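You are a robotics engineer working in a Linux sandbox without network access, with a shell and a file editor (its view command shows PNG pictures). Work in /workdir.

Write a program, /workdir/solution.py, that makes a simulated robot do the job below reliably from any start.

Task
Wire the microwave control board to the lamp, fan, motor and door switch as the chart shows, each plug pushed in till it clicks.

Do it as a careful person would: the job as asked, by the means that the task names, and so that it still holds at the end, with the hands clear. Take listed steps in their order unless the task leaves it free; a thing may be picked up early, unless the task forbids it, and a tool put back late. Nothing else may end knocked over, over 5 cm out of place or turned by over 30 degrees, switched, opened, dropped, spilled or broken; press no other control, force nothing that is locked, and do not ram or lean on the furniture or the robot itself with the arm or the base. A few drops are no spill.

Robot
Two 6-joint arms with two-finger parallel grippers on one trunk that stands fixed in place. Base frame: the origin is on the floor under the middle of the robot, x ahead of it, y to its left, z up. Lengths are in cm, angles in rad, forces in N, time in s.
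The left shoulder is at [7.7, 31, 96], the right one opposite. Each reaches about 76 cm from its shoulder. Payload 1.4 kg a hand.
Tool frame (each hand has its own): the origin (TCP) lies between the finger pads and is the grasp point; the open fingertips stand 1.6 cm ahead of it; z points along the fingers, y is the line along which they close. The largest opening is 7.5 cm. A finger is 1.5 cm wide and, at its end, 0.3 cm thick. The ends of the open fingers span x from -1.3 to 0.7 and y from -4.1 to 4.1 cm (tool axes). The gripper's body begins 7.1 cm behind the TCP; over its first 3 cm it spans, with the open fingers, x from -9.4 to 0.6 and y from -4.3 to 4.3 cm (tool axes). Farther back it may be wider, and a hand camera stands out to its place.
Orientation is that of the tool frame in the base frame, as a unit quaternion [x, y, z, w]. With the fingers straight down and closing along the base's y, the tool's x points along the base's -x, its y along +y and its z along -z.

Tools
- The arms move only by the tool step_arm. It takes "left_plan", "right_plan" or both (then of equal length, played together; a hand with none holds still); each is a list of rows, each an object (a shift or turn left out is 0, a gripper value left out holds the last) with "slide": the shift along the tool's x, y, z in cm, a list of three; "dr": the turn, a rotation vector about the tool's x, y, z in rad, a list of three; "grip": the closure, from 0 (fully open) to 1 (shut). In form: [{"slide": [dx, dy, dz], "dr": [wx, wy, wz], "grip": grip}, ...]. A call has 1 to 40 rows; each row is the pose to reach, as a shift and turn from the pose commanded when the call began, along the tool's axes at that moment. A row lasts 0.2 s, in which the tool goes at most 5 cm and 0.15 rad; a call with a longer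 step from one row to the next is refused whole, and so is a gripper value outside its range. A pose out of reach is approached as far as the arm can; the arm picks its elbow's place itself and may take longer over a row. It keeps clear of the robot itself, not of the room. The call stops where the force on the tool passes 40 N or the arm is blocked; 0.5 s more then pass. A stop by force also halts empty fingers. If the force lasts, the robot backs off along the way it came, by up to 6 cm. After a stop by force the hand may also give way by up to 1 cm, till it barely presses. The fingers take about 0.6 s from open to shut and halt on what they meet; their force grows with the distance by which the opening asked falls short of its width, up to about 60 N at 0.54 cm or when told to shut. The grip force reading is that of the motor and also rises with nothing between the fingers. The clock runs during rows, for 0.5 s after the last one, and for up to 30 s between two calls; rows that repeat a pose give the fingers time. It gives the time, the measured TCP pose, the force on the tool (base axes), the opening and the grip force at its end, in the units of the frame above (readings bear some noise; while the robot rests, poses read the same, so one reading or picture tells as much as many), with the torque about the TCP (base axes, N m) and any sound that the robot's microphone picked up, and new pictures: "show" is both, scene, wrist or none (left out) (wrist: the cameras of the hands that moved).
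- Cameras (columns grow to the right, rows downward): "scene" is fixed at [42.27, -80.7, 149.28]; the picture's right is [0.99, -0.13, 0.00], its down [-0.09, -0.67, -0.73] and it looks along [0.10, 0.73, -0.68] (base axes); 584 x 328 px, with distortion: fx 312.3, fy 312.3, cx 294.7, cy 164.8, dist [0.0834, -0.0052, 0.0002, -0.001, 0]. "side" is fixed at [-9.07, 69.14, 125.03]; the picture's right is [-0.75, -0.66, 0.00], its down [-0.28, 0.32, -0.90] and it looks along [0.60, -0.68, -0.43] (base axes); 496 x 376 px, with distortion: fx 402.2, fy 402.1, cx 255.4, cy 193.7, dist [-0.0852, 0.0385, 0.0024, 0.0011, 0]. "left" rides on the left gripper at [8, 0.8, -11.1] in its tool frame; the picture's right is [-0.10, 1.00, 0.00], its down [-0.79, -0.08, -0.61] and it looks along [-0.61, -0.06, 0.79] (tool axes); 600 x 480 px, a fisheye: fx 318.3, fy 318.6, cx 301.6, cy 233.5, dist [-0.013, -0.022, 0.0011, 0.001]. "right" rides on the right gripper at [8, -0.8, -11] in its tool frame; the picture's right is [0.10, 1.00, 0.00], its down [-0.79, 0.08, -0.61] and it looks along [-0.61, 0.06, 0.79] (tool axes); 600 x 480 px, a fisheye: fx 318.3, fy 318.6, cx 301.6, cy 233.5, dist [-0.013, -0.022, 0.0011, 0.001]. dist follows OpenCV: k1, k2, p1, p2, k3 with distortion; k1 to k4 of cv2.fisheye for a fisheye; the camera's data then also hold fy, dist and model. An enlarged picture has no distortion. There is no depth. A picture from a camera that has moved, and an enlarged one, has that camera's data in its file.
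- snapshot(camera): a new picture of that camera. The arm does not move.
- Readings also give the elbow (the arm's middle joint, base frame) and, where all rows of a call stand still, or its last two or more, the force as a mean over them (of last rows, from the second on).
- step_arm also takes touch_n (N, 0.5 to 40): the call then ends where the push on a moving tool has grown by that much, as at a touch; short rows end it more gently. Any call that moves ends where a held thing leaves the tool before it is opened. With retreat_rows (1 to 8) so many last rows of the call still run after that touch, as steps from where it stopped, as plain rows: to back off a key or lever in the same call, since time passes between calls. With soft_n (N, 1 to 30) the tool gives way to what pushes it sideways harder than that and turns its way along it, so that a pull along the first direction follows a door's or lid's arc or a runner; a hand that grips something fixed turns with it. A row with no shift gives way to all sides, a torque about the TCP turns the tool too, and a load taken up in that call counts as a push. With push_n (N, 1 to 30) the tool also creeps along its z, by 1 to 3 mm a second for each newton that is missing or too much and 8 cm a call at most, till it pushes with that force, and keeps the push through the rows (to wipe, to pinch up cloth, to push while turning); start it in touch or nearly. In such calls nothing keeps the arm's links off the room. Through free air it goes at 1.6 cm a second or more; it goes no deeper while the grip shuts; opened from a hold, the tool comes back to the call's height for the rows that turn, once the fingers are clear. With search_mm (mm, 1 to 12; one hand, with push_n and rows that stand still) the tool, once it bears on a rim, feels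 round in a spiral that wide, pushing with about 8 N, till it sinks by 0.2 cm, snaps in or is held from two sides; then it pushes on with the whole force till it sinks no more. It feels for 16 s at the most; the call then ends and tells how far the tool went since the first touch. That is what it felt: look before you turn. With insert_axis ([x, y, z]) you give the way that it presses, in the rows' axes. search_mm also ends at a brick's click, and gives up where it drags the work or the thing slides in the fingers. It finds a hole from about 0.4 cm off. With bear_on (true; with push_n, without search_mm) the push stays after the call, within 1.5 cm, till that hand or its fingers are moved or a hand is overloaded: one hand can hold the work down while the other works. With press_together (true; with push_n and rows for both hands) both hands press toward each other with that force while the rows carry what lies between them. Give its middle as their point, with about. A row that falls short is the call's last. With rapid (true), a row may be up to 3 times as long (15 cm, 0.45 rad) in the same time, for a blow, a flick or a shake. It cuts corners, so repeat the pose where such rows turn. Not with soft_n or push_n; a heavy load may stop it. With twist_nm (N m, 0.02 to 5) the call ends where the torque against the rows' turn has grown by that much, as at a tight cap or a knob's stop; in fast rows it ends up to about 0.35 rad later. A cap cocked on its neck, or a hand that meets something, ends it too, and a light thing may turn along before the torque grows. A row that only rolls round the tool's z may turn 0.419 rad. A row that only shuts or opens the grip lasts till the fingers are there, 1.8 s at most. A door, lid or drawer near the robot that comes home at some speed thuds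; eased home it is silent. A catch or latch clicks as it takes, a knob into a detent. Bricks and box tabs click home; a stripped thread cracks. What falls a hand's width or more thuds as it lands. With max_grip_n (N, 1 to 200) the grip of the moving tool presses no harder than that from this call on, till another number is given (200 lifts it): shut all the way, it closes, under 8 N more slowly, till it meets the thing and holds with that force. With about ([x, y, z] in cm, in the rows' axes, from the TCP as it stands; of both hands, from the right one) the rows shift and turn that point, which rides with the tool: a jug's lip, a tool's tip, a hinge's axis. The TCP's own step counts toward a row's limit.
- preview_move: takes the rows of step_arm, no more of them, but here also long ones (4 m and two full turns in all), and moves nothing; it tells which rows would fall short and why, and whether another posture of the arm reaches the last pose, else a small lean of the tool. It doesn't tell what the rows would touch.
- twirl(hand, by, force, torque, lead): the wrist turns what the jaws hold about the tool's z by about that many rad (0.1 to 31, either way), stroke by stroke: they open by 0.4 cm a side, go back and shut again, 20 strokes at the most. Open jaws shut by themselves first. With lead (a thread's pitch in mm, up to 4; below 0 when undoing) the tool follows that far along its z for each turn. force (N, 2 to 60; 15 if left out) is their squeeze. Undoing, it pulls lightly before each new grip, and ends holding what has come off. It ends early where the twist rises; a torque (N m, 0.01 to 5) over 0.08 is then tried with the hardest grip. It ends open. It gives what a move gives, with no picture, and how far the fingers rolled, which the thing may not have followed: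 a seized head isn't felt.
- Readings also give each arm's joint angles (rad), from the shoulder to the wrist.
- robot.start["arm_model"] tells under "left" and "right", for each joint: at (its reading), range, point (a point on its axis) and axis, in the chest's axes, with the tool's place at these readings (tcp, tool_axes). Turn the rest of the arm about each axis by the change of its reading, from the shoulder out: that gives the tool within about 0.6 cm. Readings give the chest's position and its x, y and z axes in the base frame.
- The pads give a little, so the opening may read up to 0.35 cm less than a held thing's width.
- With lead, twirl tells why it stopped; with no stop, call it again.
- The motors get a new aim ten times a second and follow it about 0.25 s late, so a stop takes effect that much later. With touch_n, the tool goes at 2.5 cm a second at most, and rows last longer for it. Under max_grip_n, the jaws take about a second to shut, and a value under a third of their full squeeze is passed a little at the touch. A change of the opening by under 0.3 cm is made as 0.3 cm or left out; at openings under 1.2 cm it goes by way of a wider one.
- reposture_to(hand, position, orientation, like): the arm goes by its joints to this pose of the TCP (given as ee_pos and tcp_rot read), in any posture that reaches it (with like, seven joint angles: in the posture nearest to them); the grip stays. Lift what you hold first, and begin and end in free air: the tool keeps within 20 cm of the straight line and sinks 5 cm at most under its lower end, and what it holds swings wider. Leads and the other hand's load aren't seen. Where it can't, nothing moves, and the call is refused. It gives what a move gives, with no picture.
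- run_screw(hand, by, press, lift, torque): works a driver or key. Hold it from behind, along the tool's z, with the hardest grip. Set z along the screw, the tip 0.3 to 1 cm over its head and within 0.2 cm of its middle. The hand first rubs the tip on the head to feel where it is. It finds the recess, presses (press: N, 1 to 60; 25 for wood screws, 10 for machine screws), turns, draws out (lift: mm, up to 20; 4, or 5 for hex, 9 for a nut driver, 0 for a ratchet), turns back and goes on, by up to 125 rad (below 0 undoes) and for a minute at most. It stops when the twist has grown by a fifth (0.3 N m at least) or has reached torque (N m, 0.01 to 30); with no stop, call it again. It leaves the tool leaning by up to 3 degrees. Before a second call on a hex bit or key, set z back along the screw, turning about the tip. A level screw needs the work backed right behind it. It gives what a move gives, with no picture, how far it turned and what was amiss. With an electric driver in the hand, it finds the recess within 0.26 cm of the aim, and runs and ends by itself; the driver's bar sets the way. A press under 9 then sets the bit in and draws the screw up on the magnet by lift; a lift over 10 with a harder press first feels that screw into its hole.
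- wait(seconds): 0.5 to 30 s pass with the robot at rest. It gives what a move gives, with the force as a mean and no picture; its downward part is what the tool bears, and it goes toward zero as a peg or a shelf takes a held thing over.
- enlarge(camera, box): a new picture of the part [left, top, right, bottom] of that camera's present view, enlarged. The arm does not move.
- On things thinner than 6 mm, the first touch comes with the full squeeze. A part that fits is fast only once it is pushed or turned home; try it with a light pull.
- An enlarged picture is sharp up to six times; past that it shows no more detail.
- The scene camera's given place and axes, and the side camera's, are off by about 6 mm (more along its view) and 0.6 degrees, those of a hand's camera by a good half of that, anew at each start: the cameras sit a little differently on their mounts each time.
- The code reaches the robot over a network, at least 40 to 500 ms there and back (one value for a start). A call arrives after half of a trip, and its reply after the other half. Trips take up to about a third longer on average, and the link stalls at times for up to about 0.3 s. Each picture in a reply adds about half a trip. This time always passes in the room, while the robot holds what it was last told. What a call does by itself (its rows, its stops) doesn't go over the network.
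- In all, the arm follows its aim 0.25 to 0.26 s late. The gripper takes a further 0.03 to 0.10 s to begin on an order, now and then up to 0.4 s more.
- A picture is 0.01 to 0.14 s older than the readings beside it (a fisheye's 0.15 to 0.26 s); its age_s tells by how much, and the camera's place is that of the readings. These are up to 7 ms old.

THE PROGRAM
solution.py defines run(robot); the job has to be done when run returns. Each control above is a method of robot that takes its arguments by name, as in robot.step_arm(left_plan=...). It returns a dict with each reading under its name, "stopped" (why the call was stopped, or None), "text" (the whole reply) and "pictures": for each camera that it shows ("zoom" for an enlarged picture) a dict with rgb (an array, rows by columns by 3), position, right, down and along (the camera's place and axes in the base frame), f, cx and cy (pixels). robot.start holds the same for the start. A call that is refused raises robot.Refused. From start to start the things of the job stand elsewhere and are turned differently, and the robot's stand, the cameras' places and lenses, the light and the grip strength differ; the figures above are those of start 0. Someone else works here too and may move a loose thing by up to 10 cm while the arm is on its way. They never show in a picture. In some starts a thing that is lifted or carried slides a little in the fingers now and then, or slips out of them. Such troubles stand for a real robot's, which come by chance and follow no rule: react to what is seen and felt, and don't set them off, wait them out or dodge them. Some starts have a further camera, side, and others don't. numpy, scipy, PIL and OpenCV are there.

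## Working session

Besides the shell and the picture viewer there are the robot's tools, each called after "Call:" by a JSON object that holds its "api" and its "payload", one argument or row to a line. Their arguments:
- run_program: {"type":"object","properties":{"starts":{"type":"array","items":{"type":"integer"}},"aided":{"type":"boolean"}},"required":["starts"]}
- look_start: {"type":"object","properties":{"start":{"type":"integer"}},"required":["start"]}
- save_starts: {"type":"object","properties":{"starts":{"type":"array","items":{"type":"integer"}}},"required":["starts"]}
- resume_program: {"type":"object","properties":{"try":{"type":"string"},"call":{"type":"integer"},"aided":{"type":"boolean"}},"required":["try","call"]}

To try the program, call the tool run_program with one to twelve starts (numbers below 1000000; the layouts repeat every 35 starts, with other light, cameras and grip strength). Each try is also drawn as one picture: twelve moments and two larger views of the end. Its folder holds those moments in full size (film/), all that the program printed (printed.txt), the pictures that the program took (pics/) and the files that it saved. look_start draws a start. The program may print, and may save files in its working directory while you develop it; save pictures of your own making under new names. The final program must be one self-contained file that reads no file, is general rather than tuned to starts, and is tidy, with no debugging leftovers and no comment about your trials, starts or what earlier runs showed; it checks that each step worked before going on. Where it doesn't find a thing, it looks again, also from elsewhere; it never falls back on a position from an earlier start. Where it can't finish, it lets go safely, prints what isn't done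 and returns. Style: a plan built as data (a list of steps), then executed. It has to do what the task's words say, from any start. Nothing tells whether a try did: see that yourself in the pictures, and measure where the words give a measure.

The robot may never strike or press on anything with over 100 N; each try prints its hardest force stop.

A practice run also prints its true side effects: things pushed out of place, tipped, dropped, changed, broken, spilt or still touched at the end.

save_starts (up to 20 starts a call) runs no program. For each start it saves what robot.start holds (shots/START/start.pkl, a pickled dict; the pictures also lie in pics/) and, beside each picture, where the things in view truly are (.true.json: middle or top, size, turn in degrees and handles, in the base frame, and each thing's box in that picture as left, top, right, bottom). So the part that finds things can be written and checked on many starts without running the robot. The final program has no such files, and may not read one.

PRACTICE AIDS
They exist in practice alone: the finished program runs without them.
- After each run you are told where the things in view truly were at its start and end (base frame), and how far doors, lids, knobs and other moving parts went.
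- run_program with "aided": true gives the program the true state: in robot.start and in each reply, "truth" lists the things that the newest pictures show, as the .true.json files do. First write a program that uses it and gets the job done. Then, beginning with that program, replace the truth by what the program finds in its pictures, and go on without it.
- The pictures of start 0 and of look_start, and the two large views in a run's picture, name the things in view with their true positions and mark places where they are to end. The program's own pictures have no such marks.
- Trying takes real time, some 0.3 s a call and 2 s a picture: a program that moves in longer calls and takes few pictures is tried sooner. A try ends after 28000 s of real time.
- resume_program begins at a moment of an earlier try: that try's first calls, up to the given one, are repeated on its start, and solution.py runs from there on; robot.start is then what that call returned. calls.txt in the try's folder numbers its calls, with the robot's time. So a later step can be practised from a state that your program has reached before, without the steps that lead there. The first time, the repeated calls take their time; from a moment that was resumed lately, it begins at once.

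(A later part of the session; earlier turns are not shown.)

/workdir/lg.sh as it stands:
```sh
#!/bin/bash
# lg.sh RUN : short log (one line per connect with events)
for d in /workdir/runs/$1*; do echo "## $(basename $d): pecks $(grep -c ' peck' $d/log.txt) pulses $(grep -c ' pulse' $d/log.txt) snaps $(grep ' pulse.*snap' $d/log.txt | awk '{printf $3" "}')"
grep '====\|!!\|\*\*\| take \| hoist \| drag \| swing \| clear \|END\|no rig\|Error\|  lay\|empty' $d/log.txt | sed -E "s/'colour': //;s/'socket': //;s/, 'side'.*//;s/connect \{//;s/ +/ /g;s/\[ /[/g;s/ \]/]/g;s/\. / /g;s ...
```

```bash
cd /workdir && cat src/b_hand.py
```

```text
# ---------------------------------------------------------------- the arms

JOINTS = [0, 1, 3, 4, 5, 6]                                    # the six joints among the seven readings
SLACK = np.array([5.5, 20, 11, 12, 9, 8]) / 1000               # how far friction lets each joint trail its aim
STIFFNESS = np.array([80, 75, 75, 15, 12.5, 15]) * 100.0       # N cm per rad
WEIGHTS = np.array([1, 1, 1, 20, 20, 20.0])                    # how a miss in turn counts against one in place
DOWN = turn(y=np.pi)                                           # fingers down, closing along y
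OPEN = 7.5


class Trouble(Exception):
    """A step did not work out."""


def facing(x, y, z, yaw=0.0, pitch=0.0):
    """A tool pose with the fingers down, tilted forward by pitch and turned by yaw."""
    return level(x, y, z, yaw) @ turn(y=-pitch) @ DOWN


class Arm:
    """One arm, led by its joints so that their friction and give can be allowed for."""

    def __init__(self, robot, side):
        self.robot, self.side, self.sign = robot, side, 1 if side == "left" else -1
        model, chest = robot.start["arm_model"][side], np.array([0, 0, robot.start["chest position"][2]])
        self.zero, self.limits = np.array(model["at"])[JOINTS], np.array(model["range"])[JOINTS]
        self.points, self.axes = np.array(model["point"])[JOINTS] + chest, unit(np.array(model["axis"])[JOINTS])
        self.tool = pose(Rotation.from_matrix(np.array(model["tool_axes"]).T).as_matrix(), model["tcp"] + chest)
        self.tilt, self.rise = np.zeros(3), 0.0                # how the hand truly lies against its readings
        self.aim, self.clicks = self.zero.copy(), 0
        self.read(robot.start)

    def read(self, reply):
        self.reply = reply
        self.clicks += bool(re.search(r"heard:.*(snap|click)", reply["text"]))
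        self.width = reply[self.side + "_width"]
        self.force = np.array(reply.get(self.side + "_mean force", reply[self.side + "_contact_force"]))
        q = np.array(reply[self.side + "_joint angles"])[JOINTS]
        T, J = self.forward(q)
        self.reading = pose(T[:3, :3], reply[self.side + "_ee_pos"])
        self.q = q + self.joint_step(J, self.reading, T, 3.0)
        return reply

    def forward(self, q):
        """The tool's pose at these joint angles, and its Jacobian."""
        R, t, axes, points = np.eye(3), np.zeros(3), [], []
        for axis, point, Ri in zip(self.axes, self.points, rot(self.axes * (q - self.zero)[:, None])):
            axes.append(R @ axis)
            points.append(R @ point + t)
            R, t = R @ Ri, t + R @ (point - Ri @ point)
        T = pose(R, t) @ self.tool
        return T, np.vstack([np.cross(axes, T[:3, 3] - points).T, np.transpose(axes)])

    @staticmethod
    def joint_step(J, goal, T, damping):
        miss, J = np.r_[goal[:3, 3] - T[:3, 3], rotvec(goal[:3, :3] @ T[:3, :3].T)] * WEIGHTS, J * WEIGHTS[:, None]
        return np.linalg.solve(J.T @ J + damping * np.eye(6), J.T @ miss)

    def corrected(self, T, way=1):
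        """The true pose for a reading (way 1), or the reading for a true pose (way -1)."""
        azimuth = np.arctan2(T[1, 3] - self.points[0, 1], T[0, 3] - self.points[0, 0])
        return pose(rot(rot([0, 0, azimuth]) @ self.tilt * way) @ T[:3, :3], T[:3, 3] + [0, 0, self.rise * way])

    @property
    def pose(self):
        return self.corrected(self.reading)

    def solve(self, T, q=None, margin=0.03, bend=0.55):
        """The joint angles that come nearest to a tool pose, that far inside the joints' ranges and with the elbow
        that much bent, and by how much they miss it."""
        goal = self.corrected(T, -1)
        if q is None:
            azimuth = np.arctan2(T[1, 3] - self.points[0, 1], T[0, 3] - self.points[0, 0])
            roll = (azimuth - np.arctan2(-T[0, 1], T[1, 1]) + np.pi) % (2 * np.pi) - np.pi
            q = np.array([azimuth, 0.7, 1.3, 0.8, np.pi / 2, roll])
        low, high = self.limits[:, 0] + margin, self.limits[:, 1] - margin
        low[2] = bend
        for _ in range(20):
            q = np.clip(q, low, high)
            now, J = self.forward(q)
            step = self.joint_step(J, goal, now, 0.2)
            step = self.joint_step(J * ~((q <= low) & (step < 0) | (q >= high) & (step > 0)), goal, now, 0.2)
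            if np.abs(step).max() < 1e-5:
                break
            q = q + step * min(1.0, 0.4 / np.abs(step).max())
        return np.clip(q, low, high), norm(untwist(inv(now) @ goal) * WEIGHTS)

    def reaches(self, T):
        """Whether the arm takes that pose with ease."""
        return norm(T[:3, 3] - self.points[0]) < 76 and self.solve(T, margin=0.1, bend=0.85)[1] < 0.05

    def nearest(self, T, q):
        """The joint angles for a pose, or for one close to it where it is just out of reach."""
        q, miss = self.solve(T, q)
        if miss > 8:
            raise Trouble(f"the {self.side} arm can't reach there")
        return q

    def play(self, aims, width=None):
        """Send joint aims as rows, cut to the rows' limits, with the fingers going to that opening. Gives why the
        arm was stopped, if it was."""
        rows, grip = [], {} if width is None else dict(grip=1 - width / OPEN)
        for aim in aims:
            last = rows[-1] if rows else self.aim
            step = untwist(inv(self.forward(last)[0]) @ self.forward(aim)[0])
            count = int(max(norm(step[:3]) / 4.5, norm(step[3:]) / 0.135)) + 1
            rows += [last + (aim - last) * (i + 1) / count for i in range(count)]
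        for first in range(0, len(rows), 40):
            origin, part = inv(self.forward(self.aim)[0]), rows[first:first + 40]
            steps = [untwist(origin @ self.forward(aim)[0]).tolist() for aim in part]
            plan = [dict(slide=s[:3], dr=s[3:], **grip) for s in steps]
            stopped = self.read(self.robot.step_arm(**{self.side + "_plan": plan}))["stopped"]
            self.aim = part[-1]
            if stopped:
                self.anchor()
                return stopped
        return None

    def anchor(self):
        """Aim the motors afresh at where the arm is. Rows count from their aim, which a stop or a detour changes."""
        self.aim, T = self.q.copy(), self.forward(self.q)[0]
        self.read(self.robot.reposture_to(hand=self.side, position=T[:3, 3].tolist(), like=np.insert(self.q, 2, 0).tolist(),
                                          orientation=Rotation.from_matrix(T[:3, :3]).as_quat().tolist()))

    def route(self, goals, stride=3.0):
        """The joint angles along straight ways through the goals."""
        way, last = [self.q], self.pose
        for goal in goals:
            step = untwist(inv(last) @ goal)
            count = int(max(norm(step[:3]) / stride, norm(step[3:]) / (0.04 * stride))) + 1
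            for i in range(count):
                way.append(self.nearest(blend(last, goal, (i + 1) / count), way[-1]))
            last = goal
        return way

    def follow(self, way, width=None):
        """Go along joint angles, with each aim ahead by its joint's slack, easing into the last one."""
        way = [*way[:-1], *(way[-1] + (way[-2] - way[-1]) * share for share in (0.4, 0.1, 0))]
        aims, lead, last = [], self.aim - self.q, way[0]
        for q in way[1:]:
            moving = np.abs(q - last) > 0.0012
            lead, last = np.where(moving, SLACK * np.sign(q - last), lead), np.where(moving, q, last)
            aims.append(q + lead)
        return self.play(aims + aims[-1:] * 2, width)

    def move(self, *goals, stride=3.0, width=None, free=False):
        """Go straight through the goals. A move through free air also shows whether the aims are still known."""
        way = self.route(goals, stride)
        stopped = self.follow(way, width)
        if stopped:
            raise Trouble(f"the {self.side} arm {stopped}")
        if free and (np.abs(self.q - way[-1]) > 0.012 + SLACK).any():
            log('  resync', (1000 * (self.q - way[-1])).round()) #D
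            self.anchor()

    def settle(self, goal, within=0.07, loose=(0, 0, 0), tries=5):
        """Go to a pose and nudge the joints until the readings agree with it, less so along the loose direction.
        Shoulder and elbow move in jerks, so the last bit is left to the other joints."""
        self.move(goal, stride=1.5)
        weigh = np.diag([1, 1, 1, 2.0, 2.0, 2.0])
        weigh[:3, :3] -= 0.7 * np.outer(loose, loose)
        for _ in range(tries):
            now, J = self.pose, weigh @ self.forward(self.q)[1]
            miss = weigh @ np.r_[goal[:3, 3] - now[:3, 3], rotvec(goal[:3, :3] @ now[:3, :3].T)]
            if norm(miss) < within:
                break
            for used in ([0, 3, 4, 5], [0, 1, 3, 4, 5], [0, 1, 2, 3, 4, 5]):
                step = np.zeros(6)
                step[used] = np.linalg.solve(J[:, used].T @ J[:, used] + 0.05 * np.eye(len(used)), J[:, used].T @ miss)
                if norm(miss - J @ step) < 0.8 * within:
                    break
            way, lead = np.sign(step), self.aim - self.q
            lead = way * np.maximum(0.7 * SLACK + np.abs(step), way * lead + np.minimum(np.abs(step), 0.004))
            self.play([np.where(np.abs(step) * norm(J, axis=0) > 0.25 * within, self.q + lead, self.aim)])
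        self.nudges = _ #D

    def push(self, q, forces):
        """Aim so far off the joint angles q that the soft joints press with each of these forces in turn."""
        leads = np.array(forces) @ self.forward(q)[1][:3] / STIFFNESS
        self.play(q + leads + 0.8 * np.clip(1.5 * leads, -SLACK, SLACK))

    def haul(self, goals):
        """Take a heavy load through the goals, aiming as far beyond each as the soft joints fall short of it, and let
        it down at the last."""
        lead = np.zeros(3)
        for goal in goals[:-1]:
            for _ in range(5):
                if self.play(np.linspace(self.aim, self.nearest(shift(*lead) @ goal, self.aim), 5)[1:]):
                    raise Trouble("the load doesn't follow")
                miss = goal[:3, 3] - self.pose[:3, 3]
                log('  haul', lead, show(inv(goal) @ self.pose)[3:], miss, self.force, self.width) #D
                lead = np.clip(lead + 0.9 * miss, -5, 5)
                if norm(miss) < 0.8:
                    break
        self.play(np.linspace(self.aim, self.nearest(goals[-1], self.aim), 9)[1:])

    def relax(self):
        """Ease off whatever force the arm exerts."""
        self.play(np.linspace(self.aim, self.q, 4)[1:])

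    def grip(self, width):
        self.play([self.aim] * 3, width)


class Hand(Arm):
    """An arm with its camera."""

    def __init__(self, robot, side):
        super().__init__(robot, side)
        self.view = View(robot.start["pictures"][side])
        self.mount = inv(self.reading) @ self.view.given

    @property
    def camera(self):
        return self.pose @ self.mount

    @property
    def hidden(self):
        return behind_gripper(self.mount, self.width)

    def look(self):
        self.view = View(self.robot.snapshot(camera=self.side)["pictures"][self.side])
        return self.view

    def zoom(self, points, least=100):
        """An enlarged picture that holds these points (base frame)."""
        uv = self.view.project(apply(inv(self.camera), points))
        half = min(max(least, *np.ptp(uv, axis=0)) / 2, 200)
        middle = np.clip((uv.min(axis=0) + uv.max(axis=0)) / 2, half, self.view.size - half)
        box = np.r_[middle - half, middle + half].round().astype(int).tolist()
        return View(self.robot.enlarge(camera=self.side, box=box)["pictures"]["zoom"], self.view.grey)

    def learn(self, T, height, tilt=1.0):
        """Correct the readings by a thing at T in the camera that is known to lie level at that height."""
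        azimuth = np.arctan2(self.reading[1, 3] - self.points[0, 1], self.reading[0, 3] - self.points[0, 0])
        self.tilt = self.tilt + tilt * rot([0, 0, -azimuth]) @ np.cross((self.camera @ T)[:3, 2], [0, 0, 1])
        self.rise += height - (self.camera @ T)[2, 3]
        return upright(self.camera @ T)

    def calibrate(self):
        """Find where the camera truly sits on the hand from the two open fingertips, seen against the bench."""
        tips = np.array([[0.62, side * (self.width / 2 + 0.13), 1.6] for side in (-1, 1)])
        view = self.zoom(apply(self.pose, np.r_[tips + [0, -0.8, 0], tips + [0, 0.8, 0]]))
        rays = []
        for u, v in view.project(apply(inv(self.mount), tips)).astype(int):
            top, left = max(v - 55, 0), max(u - 45, 0)
            patch = view.tone[top:v + 55, left:u + 45]
            low, high = np.percentile(patch[..., 0], (3, 60))
            dark = (patch[..., 0] < (low + high) / 2) & (norm(patch[..., 1:], axis=2) < 0.25)
            _, labels, stats, _ = cv2.connectedComponentsWithStats(dark.astype(np.uint8))
            if high - low < 0.15 or len(stats) < 2:
                return False
            rows, columns = np.nonzero(labels == 1 + stats[1:, cv2.CC_STAT_AREA].argmax())
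            rays.append(view.ray([left + columns[rows <= rows.min() + 4].mean(), top + rows.min()]))
        rays = np.array(rays) @ self.mount[:3, :3].T
        across = [np.eye(3) - np.outer(ray, ray) for ray in rays]
        eye = np.linalg.solve(sum(across), sum(A @ tip for A, tip in zip(across, tips)))
        log(self.side, 'mount', self.mount[:3, 3], eye) #D
        if norm(eye - self.mount[:3, 3]) > 1.3:
            return False
        self.mount[:3, 3] = eye
        return True
```

```bash
cd /workdir && for s in 146 154 164 167 150; do ./lg.sh 036_start$s | cut -c1-900; done
```

```text
## 036_start146: pecks 9 pulses 9 snaps 25 28 25 25 25 25 25 25 
 | 8 clear [48.99 -32.11 77.3] [54 -34 79.6] 97 0.0 | 8 hoist green [45.65 -31.36 68.2] [-0 -8.6 -0] 10 | 33 clear [48 52 -59.9] [34 52 -65.2] 35 0.0 | 33 hoist blue [60.61 33.42 -38.8] [-0 -25.2 -0] 10 | 58 clear [39.67 29.58 71.1] [36 28 77.3] 20 0.0 | 58 hoist yellow [54.38 36.59 46.2] [-0 -8.6 -0] 4
 117 yellow, 3 | 120 insert left(52,33,12;1,1) (0.44, False) | 159 clear [35.56 51.68 67.8] [34 48 72.5] 31 0.0 | 159 hoist blue [36.25 54.81 49] [-0 -8.6 -0] 4 | 173 clear [35.86 46.74 -51.8] [34 48 -52.6] 31 0.0 | 173 hoist blue [35.56 46.72 -48.3] [-0 -8.6 -0] 4 | 187 clear [35.52 49.87 82.3] [34 48 83.6] 31 0.0 | 187 hoist blue [34.65 49.98 77] [-0 -8.6 -0] 4
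 289 green, 7 | 293 move right(62,-31,-29;90,2) (0.44, False) | 318 lay [44 -26 2.8] 62.0 | 328 insert right(48,-29,-11;-0,3) (0.6, False) | 334 !! green harness: the plug isnt where it was | 341 insert right(49,-29,-11;-0,4) (0.68, False) | 364 !! green harness: the hand doesnt get down to the plug | 371 move right(48,-29,-12;0,3) (0.6, False) | 376 !! green harness: the plug isnt where it was | 383 insert right(49,-28,-12;1,2) (0.6, False)
 427 green, 5 | 430 drag None(43,-23,-25;90,21) None | 430 !! green harness: the lead is out of reach | 433 drag None(42,-23,-25;89,20) None | 433 drag right [34.89 -24.44 -75.7] [-0 -8.6 -0] to [33.19 -12.47 3] | 436 !! green harness: the lead isnt where it was | 442 drag None(42,-23,-26;89,20) None | 442 drag right [36.02 -22.13 30.4] [-0 -8.6 -0] to [34.28 -28.42 3.1] | 460 lift right(39,-24,-15;89,3) (0.44, False) | 476 lay [36 -26 2.8] 62.0 | 477 ** step_arm stopped in row 5 (right hand): the held thing left the tool; the commanded pose is now the me | 478 !! green harness: the right arm stopped in row 5 (right hand): the held thing left the tool; the commande | 485 move right(38,-21,22;85,1) (0.44, False) | 499 lay [36 -30 22.8] -62.0 | 509 insert right(34,-29,54;1,0) (0.44, False)
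 653 yellow, 0 | 654 END 958 cpu 62 19:15:47
## 036_start154: pecks 10 pulses 11 snaps 28 28 25 25 25 25 28 25 
 | 8 clear [48 -52 -43.4] [34 -52 -36.3] 35 0.0 | 8 hoist red [34.6 -32.7 -71.9] [-0 -8.6 -0] 10 | 45 swing [7.24 24.24] 0.44 2.37 [0.2 0.9 2.84] | 63 clear [52 58 -67] [38 58 -67.6] 54 0.25 | 63 hoist yellow [53.3 18.22 -67.6] [-0 -8.6 -0] 10 | 88 swing [26.14 7.63] 0.44 2.37 [-0.9 -0.02 4.04]
 151 green, 5 | 154 insert right(58,-29,8;-1,0) (0.44, False) | 167 !! green harness: the plug has slid in the fingers | 168 lay [58 -30 6] 0.0 | 185 insert right(56,-30,-15;-1,-10) (0.44, False)
 366 blue, 4 | 369 insert left(45,40,60;0,-1) (0.44, False) | 384 !! blue harness: the plug has slid in the fingers | 385 lay [46 38 7.4] 0.0 | 402 insert left(46,37,51;-0,-1) (0.44, False)
 546 green, 7 | 547 END 706 cpu 36 19:11:49
## 036_start164: pecks 12 pulses 19 snaps 25 28 28 25 31 37 28 25 
 | 8 clear [60 -56 5.5] [46 -56 14.5] 55 0.5 | 8 hoist green [38.03 -31.86 -33.7] [-0 -8.6 -0] 10 | 33 clear [41.86 41.82 45.4] [34 48 38.6] 27 0.0 | 33 hoist blue [42.1 38.95 72.4] [-0 -8.6 -0] 10 | 49 clear [38.05 39.36 -59.7] [34 34 -55.1] 23 0.0 | 49 hoist yellow [35.84 40.38 -78.2] [-0 -8.6 -0] 10 | 65 clear [37.01 35.85 87.1] [34 30 89.3] 57 0.0 | 65 hoist yellow [34.42 36.35 78.4] [-0 -8.6 -0] 10 | 80 clear [39.22 38.64 -77.9] [34 46 -77.9] 33 0.0 | 80 hoist blue [36.5 37.05 -77.9] [-0 -8.6 -0] 10
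 139 red, 2 | 142 insert right(46,-37,-47;-0,-0) (0.44, False) | 197 clear [41.84 -45.55 -83.2] [40 -42 -92.6] 27 0.0 | 197 hoist green [46.36 -54.54 -45.4] [-0 -8.6 -0] 4
 347 yellow, 3 | 350 insert left(48,38,-17;-1,2) (0.44, False) | 376 !! yellow harness: the hand doesnt get down to the plug | 382 lift left(48,38,-16;-1,4) (0.44, False) | 395 lay [52 34 0.2] 0.0 | 405 insert left(51,33,-3;0,1) (0.44, False) | 459 clear [35.3 46.22 4.4] [34 50 -12.7] 26 0.0 | 459 hoist blue [40.62 30.1 72.9] [-0 -8.6 -0] 4 | 474 clear [34.61 48.05 -3.8] [34 52 -5.8] 32 0.0 | 474 hoist blue [35.12 44.71 4.4] [-0 -8.6 -0] 4 | 489 clear [34.65 50.05 15] [34 54 14.1] 36 0.0 | 489 hoist blue [35.08 47.47 18.6] [-0 -8.6 -0] 4
 558 blue, 4 | 561 drag None(40,24,9;-45,-6) None | 561 !! blue harness: the lead is out of reach | 564 drag None(39,24,6;-40,1) None | 564 drag left [33.46 23.2 21.2] [-0 -8.6 -0] to [33.84 31.99 0.1] | 583 insert left(40,31,-8;-8,1) (0.44, False)
 661 green, 7 | 662 END 932 cpu 49 19:15:46
## 036_start167: pecks 8 pulses 11 snaps 28 28 25 25 25 25 25 
 | 8 clear [44 -58 -41.9] [36 -58 -34.1] 34 0.0 | 8 hoist red [46.22 -41.92 -73.2] [-0 -8.6 -0] 10 | 33 clear [43.5 32.89 47.8] [34 36 42.3] 26 0.0 | 33 hoist blue [49.35 28.87 70] [-0 -8.6 -0] 10 | 49 clear [35.14 32.77 -57.6] [34 34 -58.5] 26 0.0 | 49 hoist blue [34.66 32.72 -54.1] [-0 -8.6 -0] 4
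 63 blue, 1 | 67 insert left(50,31,3;1,1) (0.44, False) | 87 !! blue harness: the plug has slid in the fingers | 88 lay [50 30 9.8] 0.0 | 102 insert left(46,30,-19;-0,0) (0.44, False)
 136 blue, 4 | 139 move left(47,26,57;-89,-13) (0.44, False) | 150 lay [36 18 10.1] 62.0 | 159 move left(35,19,32;-89,-9) (0.44, False) | 174 lay [36 12 -10] -62.0 | 184 move left(35,12,7;87,3) (0.44, False) | 195 lay [36 -4 -35.9] 62.0 | 204 insert right(36,-3,-52;-11,30) (0.44, False) | 245 clear [37.03 23.39 -79.6] [34 26 -86.2] 22 0.0 | 245 hoist yellow [42.02 16.05 -53] [-0 -8.6 -0] 4
 259 yellow, 0 | 263 insert left(50,19,-7;0,1) (0.44, False) | 296 ** step_arm stopped in row 4 (left hand): the force on the tool passed its limit at 40 N (the readings ar
 550 yellow, 0 | 551 END 810 cpu 47 19:12:46
## 036_start150: pecks 9 pulses 9 snaps 25 25 25 28 25 25 25 
 | 8 clear [56 -56 56.1] [42 -56 66.1] 47 0.5 | 8 hoist red [51.02 -28.9 17.3] [-0 -8.6 -0] 10
 80 green, 5 | 83 insert right(60,-33,-6;-0,0) (0.44, False) | 127 clear [39.77 -49.59 -69.7] [38 -46 -78.9] 30 0.0 | 127 hoist red [43.83 -58.28 -32.9] [-0 -8.6 -0] 4
 142 red, 6 | 146 insert right(57,-44,-4;1,1) (0.44, False) | 188 ** step_arm stopped in row 5 (right hand): the force on the tool passed its limit at 40 N (the readings a
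 433 green, 7 | 434 END 647 cpu 27 19:10:01
```

```bash
cd /workdir && grep -n -B8 -A10 '\*\*' runs/036_start167/log.txt | cut -c1-230 | head -40; grep -n -B6 -A8 '\*\*' runs/036_start150/log.txt | cut -c1-230 | head -30
```

```text
142- 283   rig [53.99 -7.48  9.4 ] 0.87 0.87 [ 0.64 -1.6 ] 0.46
143- 284   nose None [-1.3   0.25 -0.08  0.8  -0.9   0.1 ] -1.3 0.82 same held [-0.14  0.05  0.3 ] 
144- 287   rig [54.02 -7.48  9.5 ] 0.86 0.86 [ 0.48 -1.59] 0.45
145- 288   nose None [-0.55 -0.03 -0.03  0.2  -0.3  -0.  ] -0.55 0.78 same held [-0.14  0.05  0.3 ] 
146- 291  peck [0. 0.] 2 [-0.15 -0.01  0.04]
147- 293   nose 0 [-0.   -0.07  0.08 -0.3  -0.4  -0.5 ] 0.18 0.7 same held [-0.14  0.05  0.3 ] 
148- 294   pulse 25 [0.1 0.2 0.2]  [0.22 0.07 0.11 0.   0.1  0.1 ]
149- 295   nose 2 [ 0.26  0.04 -0.    0.    0.3   0.1 ] 0.38 0.63 same held [-0.14  0.05  0.3 ] 
150: 296 **  step_arm stopped in row 4 (left hand): the force on the tool passed its limit at 40 N (the readings are from after the stop); the commanded pose is now the measured one heard: snap
151- 297   pulse 28 [0.1 0.  0.2]  [ 0.59 -0.02 -0.09 -0.4  -0.2   0.4 ]
152- 302   rig [53.87 -7.34  9.8 ] 0.71 0.71 [ 0.59 -1.91] 0.16
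153- 303   socket 0 0.74 0.01 painted 1.0 merit 0.82 0.75 
154- 303 ==== connect {'colour': 'yellow', 'socket': 3, 'side': 'left'} 498 cpu 34 19:06:06
155- 305   rig [54.44 -7.93 10.1 ] 0.57 0.57 [ 0.09 -1.81] 0.62
156- 306   spot [52.81 25.22 74.66] 0.98 [53.39 25.42 74.66 -0.    0.9  12.9 ]
157- 306  take insert left [53.39 25.42 12.9 ] [0. 1.] (0.6, False)
158- 309   down 4 [53.33 25.49 13.2 ] [0. 1.] miss [ 0.04  0.17 -4.06  0.1  -0.2   0.5 ] 1.0 0
159- 311   down 1.2 [53.28 25.69 13.7 ] [-0.  1.] miss [ 0.14  0.04 -1.09 -0.1  -0.4   0.3 ] 0.84 0
160- 315   down 0 [53.3  25.74 13.5 ] [-0.  0.] miss [-0.02  0.02  0.07  0.    0.   -0.3 ] 1.0 2
83- 174   rig [52.65  2.4   4.4 ] 0.84 0.84 [ 0.64 -2.65] 0.38
84- 175   nose None [-0.96  0.03 -0.05 -1.2  -1.9  -0.3 ] -0.96 0.77 same held [ 0.09 -0.08  1.2 ] 
85- 178   rig [52.88  2.16  4.1 ] 0.83 0.83 [ 0.71 -2.29] 0.34
86- 179   nose None [-0.71  0.15 -0.11 -0.    0.3   0.  ] -0.71 0.81 same held [ 0.09 -0.08  1.2 ] 
87- 185  peck [0. 0.] 4 [-0.24 -0.11  0.  ]
88- 187   nose 0 [-0.   -0.12  0.16  0.1  -0.1  -0.3 ] 0.15 0.77 same held [ 0.09 -0.08  1.2 ] 
89: 188 **  step_arm stopped in row 5 (right hand): the force on the tool passed its limit at 40 N (the readings are from after the stop); the commanded pose is now the measured one heard: snap
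90- 189   pulse 25 [-0.   0.1  0.1]  [ 0.61  0.09 -0.02  0.3  -0.6  -0.4 ]
91- 194   rig [52.61  2.41  4.4 ] 0.78 0.78 [ 0.58 -2.11] 0.2
92- 195   socket 6 0.78 0.01 painted 1.0 merit 0.81 0.79 
93- 195 ==== connect {'colour': 'red', 'socket': 2, 'side': 'right'} 302 cpu 14 19:02:44
94- 197   rig [52.52  2.57  4.3 ] 0.66 0.66 [ 1.48 -2.23] 0.69
95- 198   spot [ 48.18 -37.95  74.66] 1.0 [ 48.35 -38.39  74.83   0.2    0.4  -63.6 ]
96- 198  take insert right [ 48.44 -38.42 -63.6 ] [-0.  0.] (0.44, False)
97- 201   down 4 [ 48.13 -38.75 -64.2 ] [0. 1.] miss [ 0.13 -0.55 -3.78 -0.2  -0.2  -0.7 ] 1.0 0
```

```bash
cd /workdir && awk '$1>=289 && $1<=520' runs/036_start146/log.txt | cut -c1-170 | grep -v ' rig \| nose ' | head -120
```

```text
 289   remote green 27.2 False True
 289 ==== connect {'colour': 'green', 'socket': 7, 'side': 'right'} 448 cpu 28 19:06:28
 292   spot [ 62.17 -31.51  74.66] 0.94 [ 62.05 -31.59  74.93  87.9  -21.6  -24.5 ]
 293   spot [ 62.61 -36.56  74.66] 0.99 [ 63.24 -36.58  74.72  90.5   -6.2   -7.9 ]
 293  take move right [ 62.32 -31.56 -29.4 ] [90.  2.] (0.44, False)
 296   down 4 [ 62.14 -30.99 -30.4 ] [-89.   0.] miss [-0.47  0.31 -4.19 -0.1   0.1  -0.9 ] 0.81 0
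 299   down 1.2 [ 61.9  -31.23 -31.1 ] [-89.   1.] miss [-0.06 -0.48 -1.   -2.7  -1.6  -1.1 ] 0.8 1
 303   down 0 [ 61.82 -30.94 -30.5 ] [89.  1.] miss [-0.27  0.15  0.01 -0.2   0.1   0.6 ] 0.94 2
 310   down 0 [ 61.91 -30.95 -30.5 ] [89.  0.] miss [0.12 0.1  0.19 0.8  0.7  0.  ] 0.98 4
 317   down 0 [ 61.75 -31.1  -31.4 ] [-90.   1.] miss [ 0.08 -0.28 -0.07  0.2  -0.2  -1.1 ] 0.86 4
 318   gripped 1.18
 318   lay [ 44.  -26.    2.8] 62.0
 327   spot [ 48.39 -29.21  74.66] 0.98 [ 48.97 -29.27  74.53   0.3    3.2  -11.8 ]
 328   spot [ 44.53 -27.09  74.66] 0.33 [ 43.64 -27.68  76.16  94.     3.3  -23.8 ]
 328  take insert right [ 48.87 -29.26 -11.8 ] [-0.  3.] (0.6, False)
 331   down 4 [ 48.93 -29.07 -12.6 ] [82.  3.] miss [ 0.1   0.18 -4.11 -8.   -0.3  -1.2 ] 0.64 0
 334 !! green harness: the plug isn't where it was
 340   spot [ 48.67 -29.06  74.66] 0.97 [ 49.12 -29.22  74.79  -0.1    3.8  -11.9 ]
 341   spot [ 44.74 -26.72  74.66] 0.29 [ 44.79 -26.68  75.65  -7.1   28.1   32.4 ]
 341  take insert right [ 49.2  -29.19 -11.9 ] [-0.  4.] (0.68, False)
 344   down 4 [ 49.4 -28.9 -12.3] [1. 2.] miss [ 0.43  0.34 -3.98  0.1  -0.7  -0.5 ] 0.76 0
 348   down 1.2 [ 49.09 -28.89 -12.1 ] [0. 3.] miss [-0.23 -0.02 -1.02  0.7   0.1   0.6 ] 0.61 2
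 352   down 0 [ 48.05 -28.64  -9.4 ] [1. 6.] miss [-1.06  0.07  0.41  1.1   6.4   3.  ] 0.65 2
 357   down 0 [ 49.11 -29.13 -12.5 ] [1. 2.] miss [ 1.08 -0.31 -0.18  0.2  -5.9  -3.1 ] 0.76 3
 364   down 0 [ 49.25 -29.22 -12.4 ] [1. 2.] miss [ 1.15  0.15  0.31 -0.8  -2.5  -0.4 ] 0.67 4
 364 !! green harness: the hand doesn't get down to the plug
 370   spot [ 44.43 -27.35  74.66] 0.29 [ 43.24 -27.55  76.53  89.6   -3.5  -15.7 ]
 371   spot [ 48.31 -29.23  74.66] 0.98 [ 48.68 -29.24  74.55   0.6    3.3  -12.  ]
 371  take move right [ 48.61 -29.23 -12.  ] [0. 3.] (0.6, False)
 374   down 4 [ 49.09 -29.09 -12.5 ] [81.  3.] miss [ 0.71  0.31 -4.26 -8.5  -0.4  -0.8 ] 0.66 0
 376 !! green harness: the plug isn't where it was
 382   spot [ 49.12 -28.69  74.66] 0.92 [ 49.42 -28.84  74.87   0.8    1.9  -12.7 ]
 383   spot [ 44.91 -25.7   74.66] 0.32 [ 45.59 -25.41  73.52  32.1  -18.4  -58.9 ]
 383  take insert right [ 49.51 -28.72 -12.7 ] [1. 2.] (0.6, False)
 386   down 4 [ 49.13 -29.13 -12.5 ] [1. 3.] miss [-0.17 -0.38 -3.84 -0.   -0.6   0.3 ] 0.68 0
 388   down 1.2 [ 48.99 -29.09 -12.2 ] [0. 3.] miss [ 0.01 -0.05 -1.14  0.   -0.4   0.5 ] 0.69 0
 393   down 0 [ 49.19 -28.93 -12.2 ] [1. 2.] miss [ 0.08  0.19 -0.04  1.    0.6   0.2 ] 0.67 3
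 394   gripped 1.4
 396   held [ 0.14  0.05 -0.06  0.7   2.4   0.  ] 1.4 0.54/0.69
 411  peck [0. 0.] 3 [-0.11 -0.03 -0.03]
 418  peck [ 0.15 -0.11] 2 [-0.21  0.09 -0.14]
 421   pulse 25 [0.  0.2 0.1] heard: snap [ 0.88  0.02  0.1  -0.   -1.   -0.3 ]
 427   socket 7 0.85 -0.01 painted 1.0 merit 0.75 0.83 
 427 ==== connect {'colour': 'green', 'socket': 5, 'side': 'right'} 640 cpu 44 19:10:00
 430   spot [ 42.95 -23.27  74.66] 0.93 [ 43.2  -23.53  74.83  91.6   -3.1  -36.3 ]
 430   crowded [ 43.27 -23.46 -25.3 ] True
 430  take drag None [ 43.27 -23.46 -25.3 ] [90. 21.] None
 430 !! green harness: the lead is out of reach
 433   spot [ 42.58 -23.78  74.66] 0.75 [ 42.73 -23.72  74.69  91.3   -3.9  -35.6 ]
 433   crowded [ 42.74 -23.72 -25.4 ] True
 433  take drag None [ 42.74 -23.72 -25.4 ] [89. 20.] None
 433   drag right [ 34.89 -24.44 -75.7 ] [-0.  -8.6 -0. ] to [ 33.19 -12.47   3.  ]
 436 !! green harness: the lead isn't where it was
 442   spot [ 42.73 -23.9   74.66] 0.77 [ 42.77 -23.71  74.55  90.9   -4.5  -36.4 ]
 442   crowded [ 42.72 -23.71 -26.4 ] True
 442  take drag None [ 42.72 -23.71 -26.4 ] [89. 20.] None
 442   drag right [ 36.02 -22.13  30.4 ] [-0.  -8.6 -0. ] to [ 34.28 -28.42   3.1 ]
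 445   lead 3.5 [ 35.67 -21.83  30.4 ]
 447   lead 1.2 [ 35.66 -21.82  30.4 ]
 451   pinched -0.75 0.12 [0.03 0.06 0.23] [-1.34 -0.63  9.54]
 453   dragged 0.12 [-0.53  0.16 -0.05] [ 3.26  0.5  -1.21]
 460   spot [ 39.88 -24.45  74.66] 0.83 [ 40.04 -24.26  74.36  88.3   -9.7  -14.4 ]
 460   crowded [ 39.9  -24.31 -15.4 ] False
 460  take lift right [ 39.9  -24.31 -15.4 ] [89.  3.] (0.44, False)
 463   down 4 [ 40.08 -24.19 -16.4 ] [-90.   1.] miss [ 0.23  0.14 -4.3   0.1  -0.2  -1.2 ] 0.89 0
 470   down 1.2 [ 39.8  -24.01 -21.  ] [85.  1.] miss [-0.44  0.13 -0.92  2.8   2.1  -4.9 ] 0.8 4
 475   down 0 [ 39.92 -23.9  -20.7 ] [82.  1.] miss [ 0.12  0.14  0.14 -8.   -0.3   0.1 ] 0.53 3
 476   gripped 1.18
 476   lay [ 36.  -26.    2.8] 62.0
 477 **  step_arm stopped in row 5 (right hand): the held thing left the tool; the commanded pose is now the measured one 
 478 !! green harness: the right arm stopped in row 5 (right hand): the held thing left the tool; the commanded pose is now the measured one
 485   spot [ 38.11 -21.29  74.66] 0.88 [ 38.63 -21.13  74.72  83.5   17.    17.7 ]
 485  take move right [ 38.64 -21.1   22.3 ] [85.  1.] (0.44, False)
 490   down 4 [ 37.92 -21.23  22.6 ] [85.  2.] miss [-0.57  0.12 -3.52 -0.3   0.1   0.1 ] 0.86 2
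 493   down 1.2 [ 38.1 -21.3  22.1] [85.  1.] miss [ 0.36 -0.13 -1.24 -0.3  -0.2  -0.3 ] 0.74 1
 498   down 0 [ 38.27 -21.21  22.4 ] [86. -0.] miss [ 0.07  0.01 -0.03 -0.    0.4   0.5 ] 0.69 3
 499   gripped 1.21
 499   lay [ 36.  -30.   22.8] -62.0
 509   spot [ 34.59 -29.39  74.66] 0.99 [ 35.11 -28.97  74.16   0.6    0.4   54.9 ]
 509  take insert right [ 34.83 -29.    54.9 ] [1. 0.] (0.44, False)
 512   down 4 [ 34.62 -28.71  55.4 ] [0. 1.] miss [ 0.27  0.22 -4.48 -0.3  -0.5   0.6 ] 1.0 0
 516   down 1.2 [ 34.51 -28.85  54.8 ] [0. 1.] miss [-0.15 -0.11 -1.04 -1.8   2.9  -0.2 ] 0.94 2
 520   down 0 [ 34.59 -28.9   54.1 ] [-0.  1.] miss [ 0.08 -0.05  0.07 -0.1   0.5  -0.3 ] 0.96 2
```

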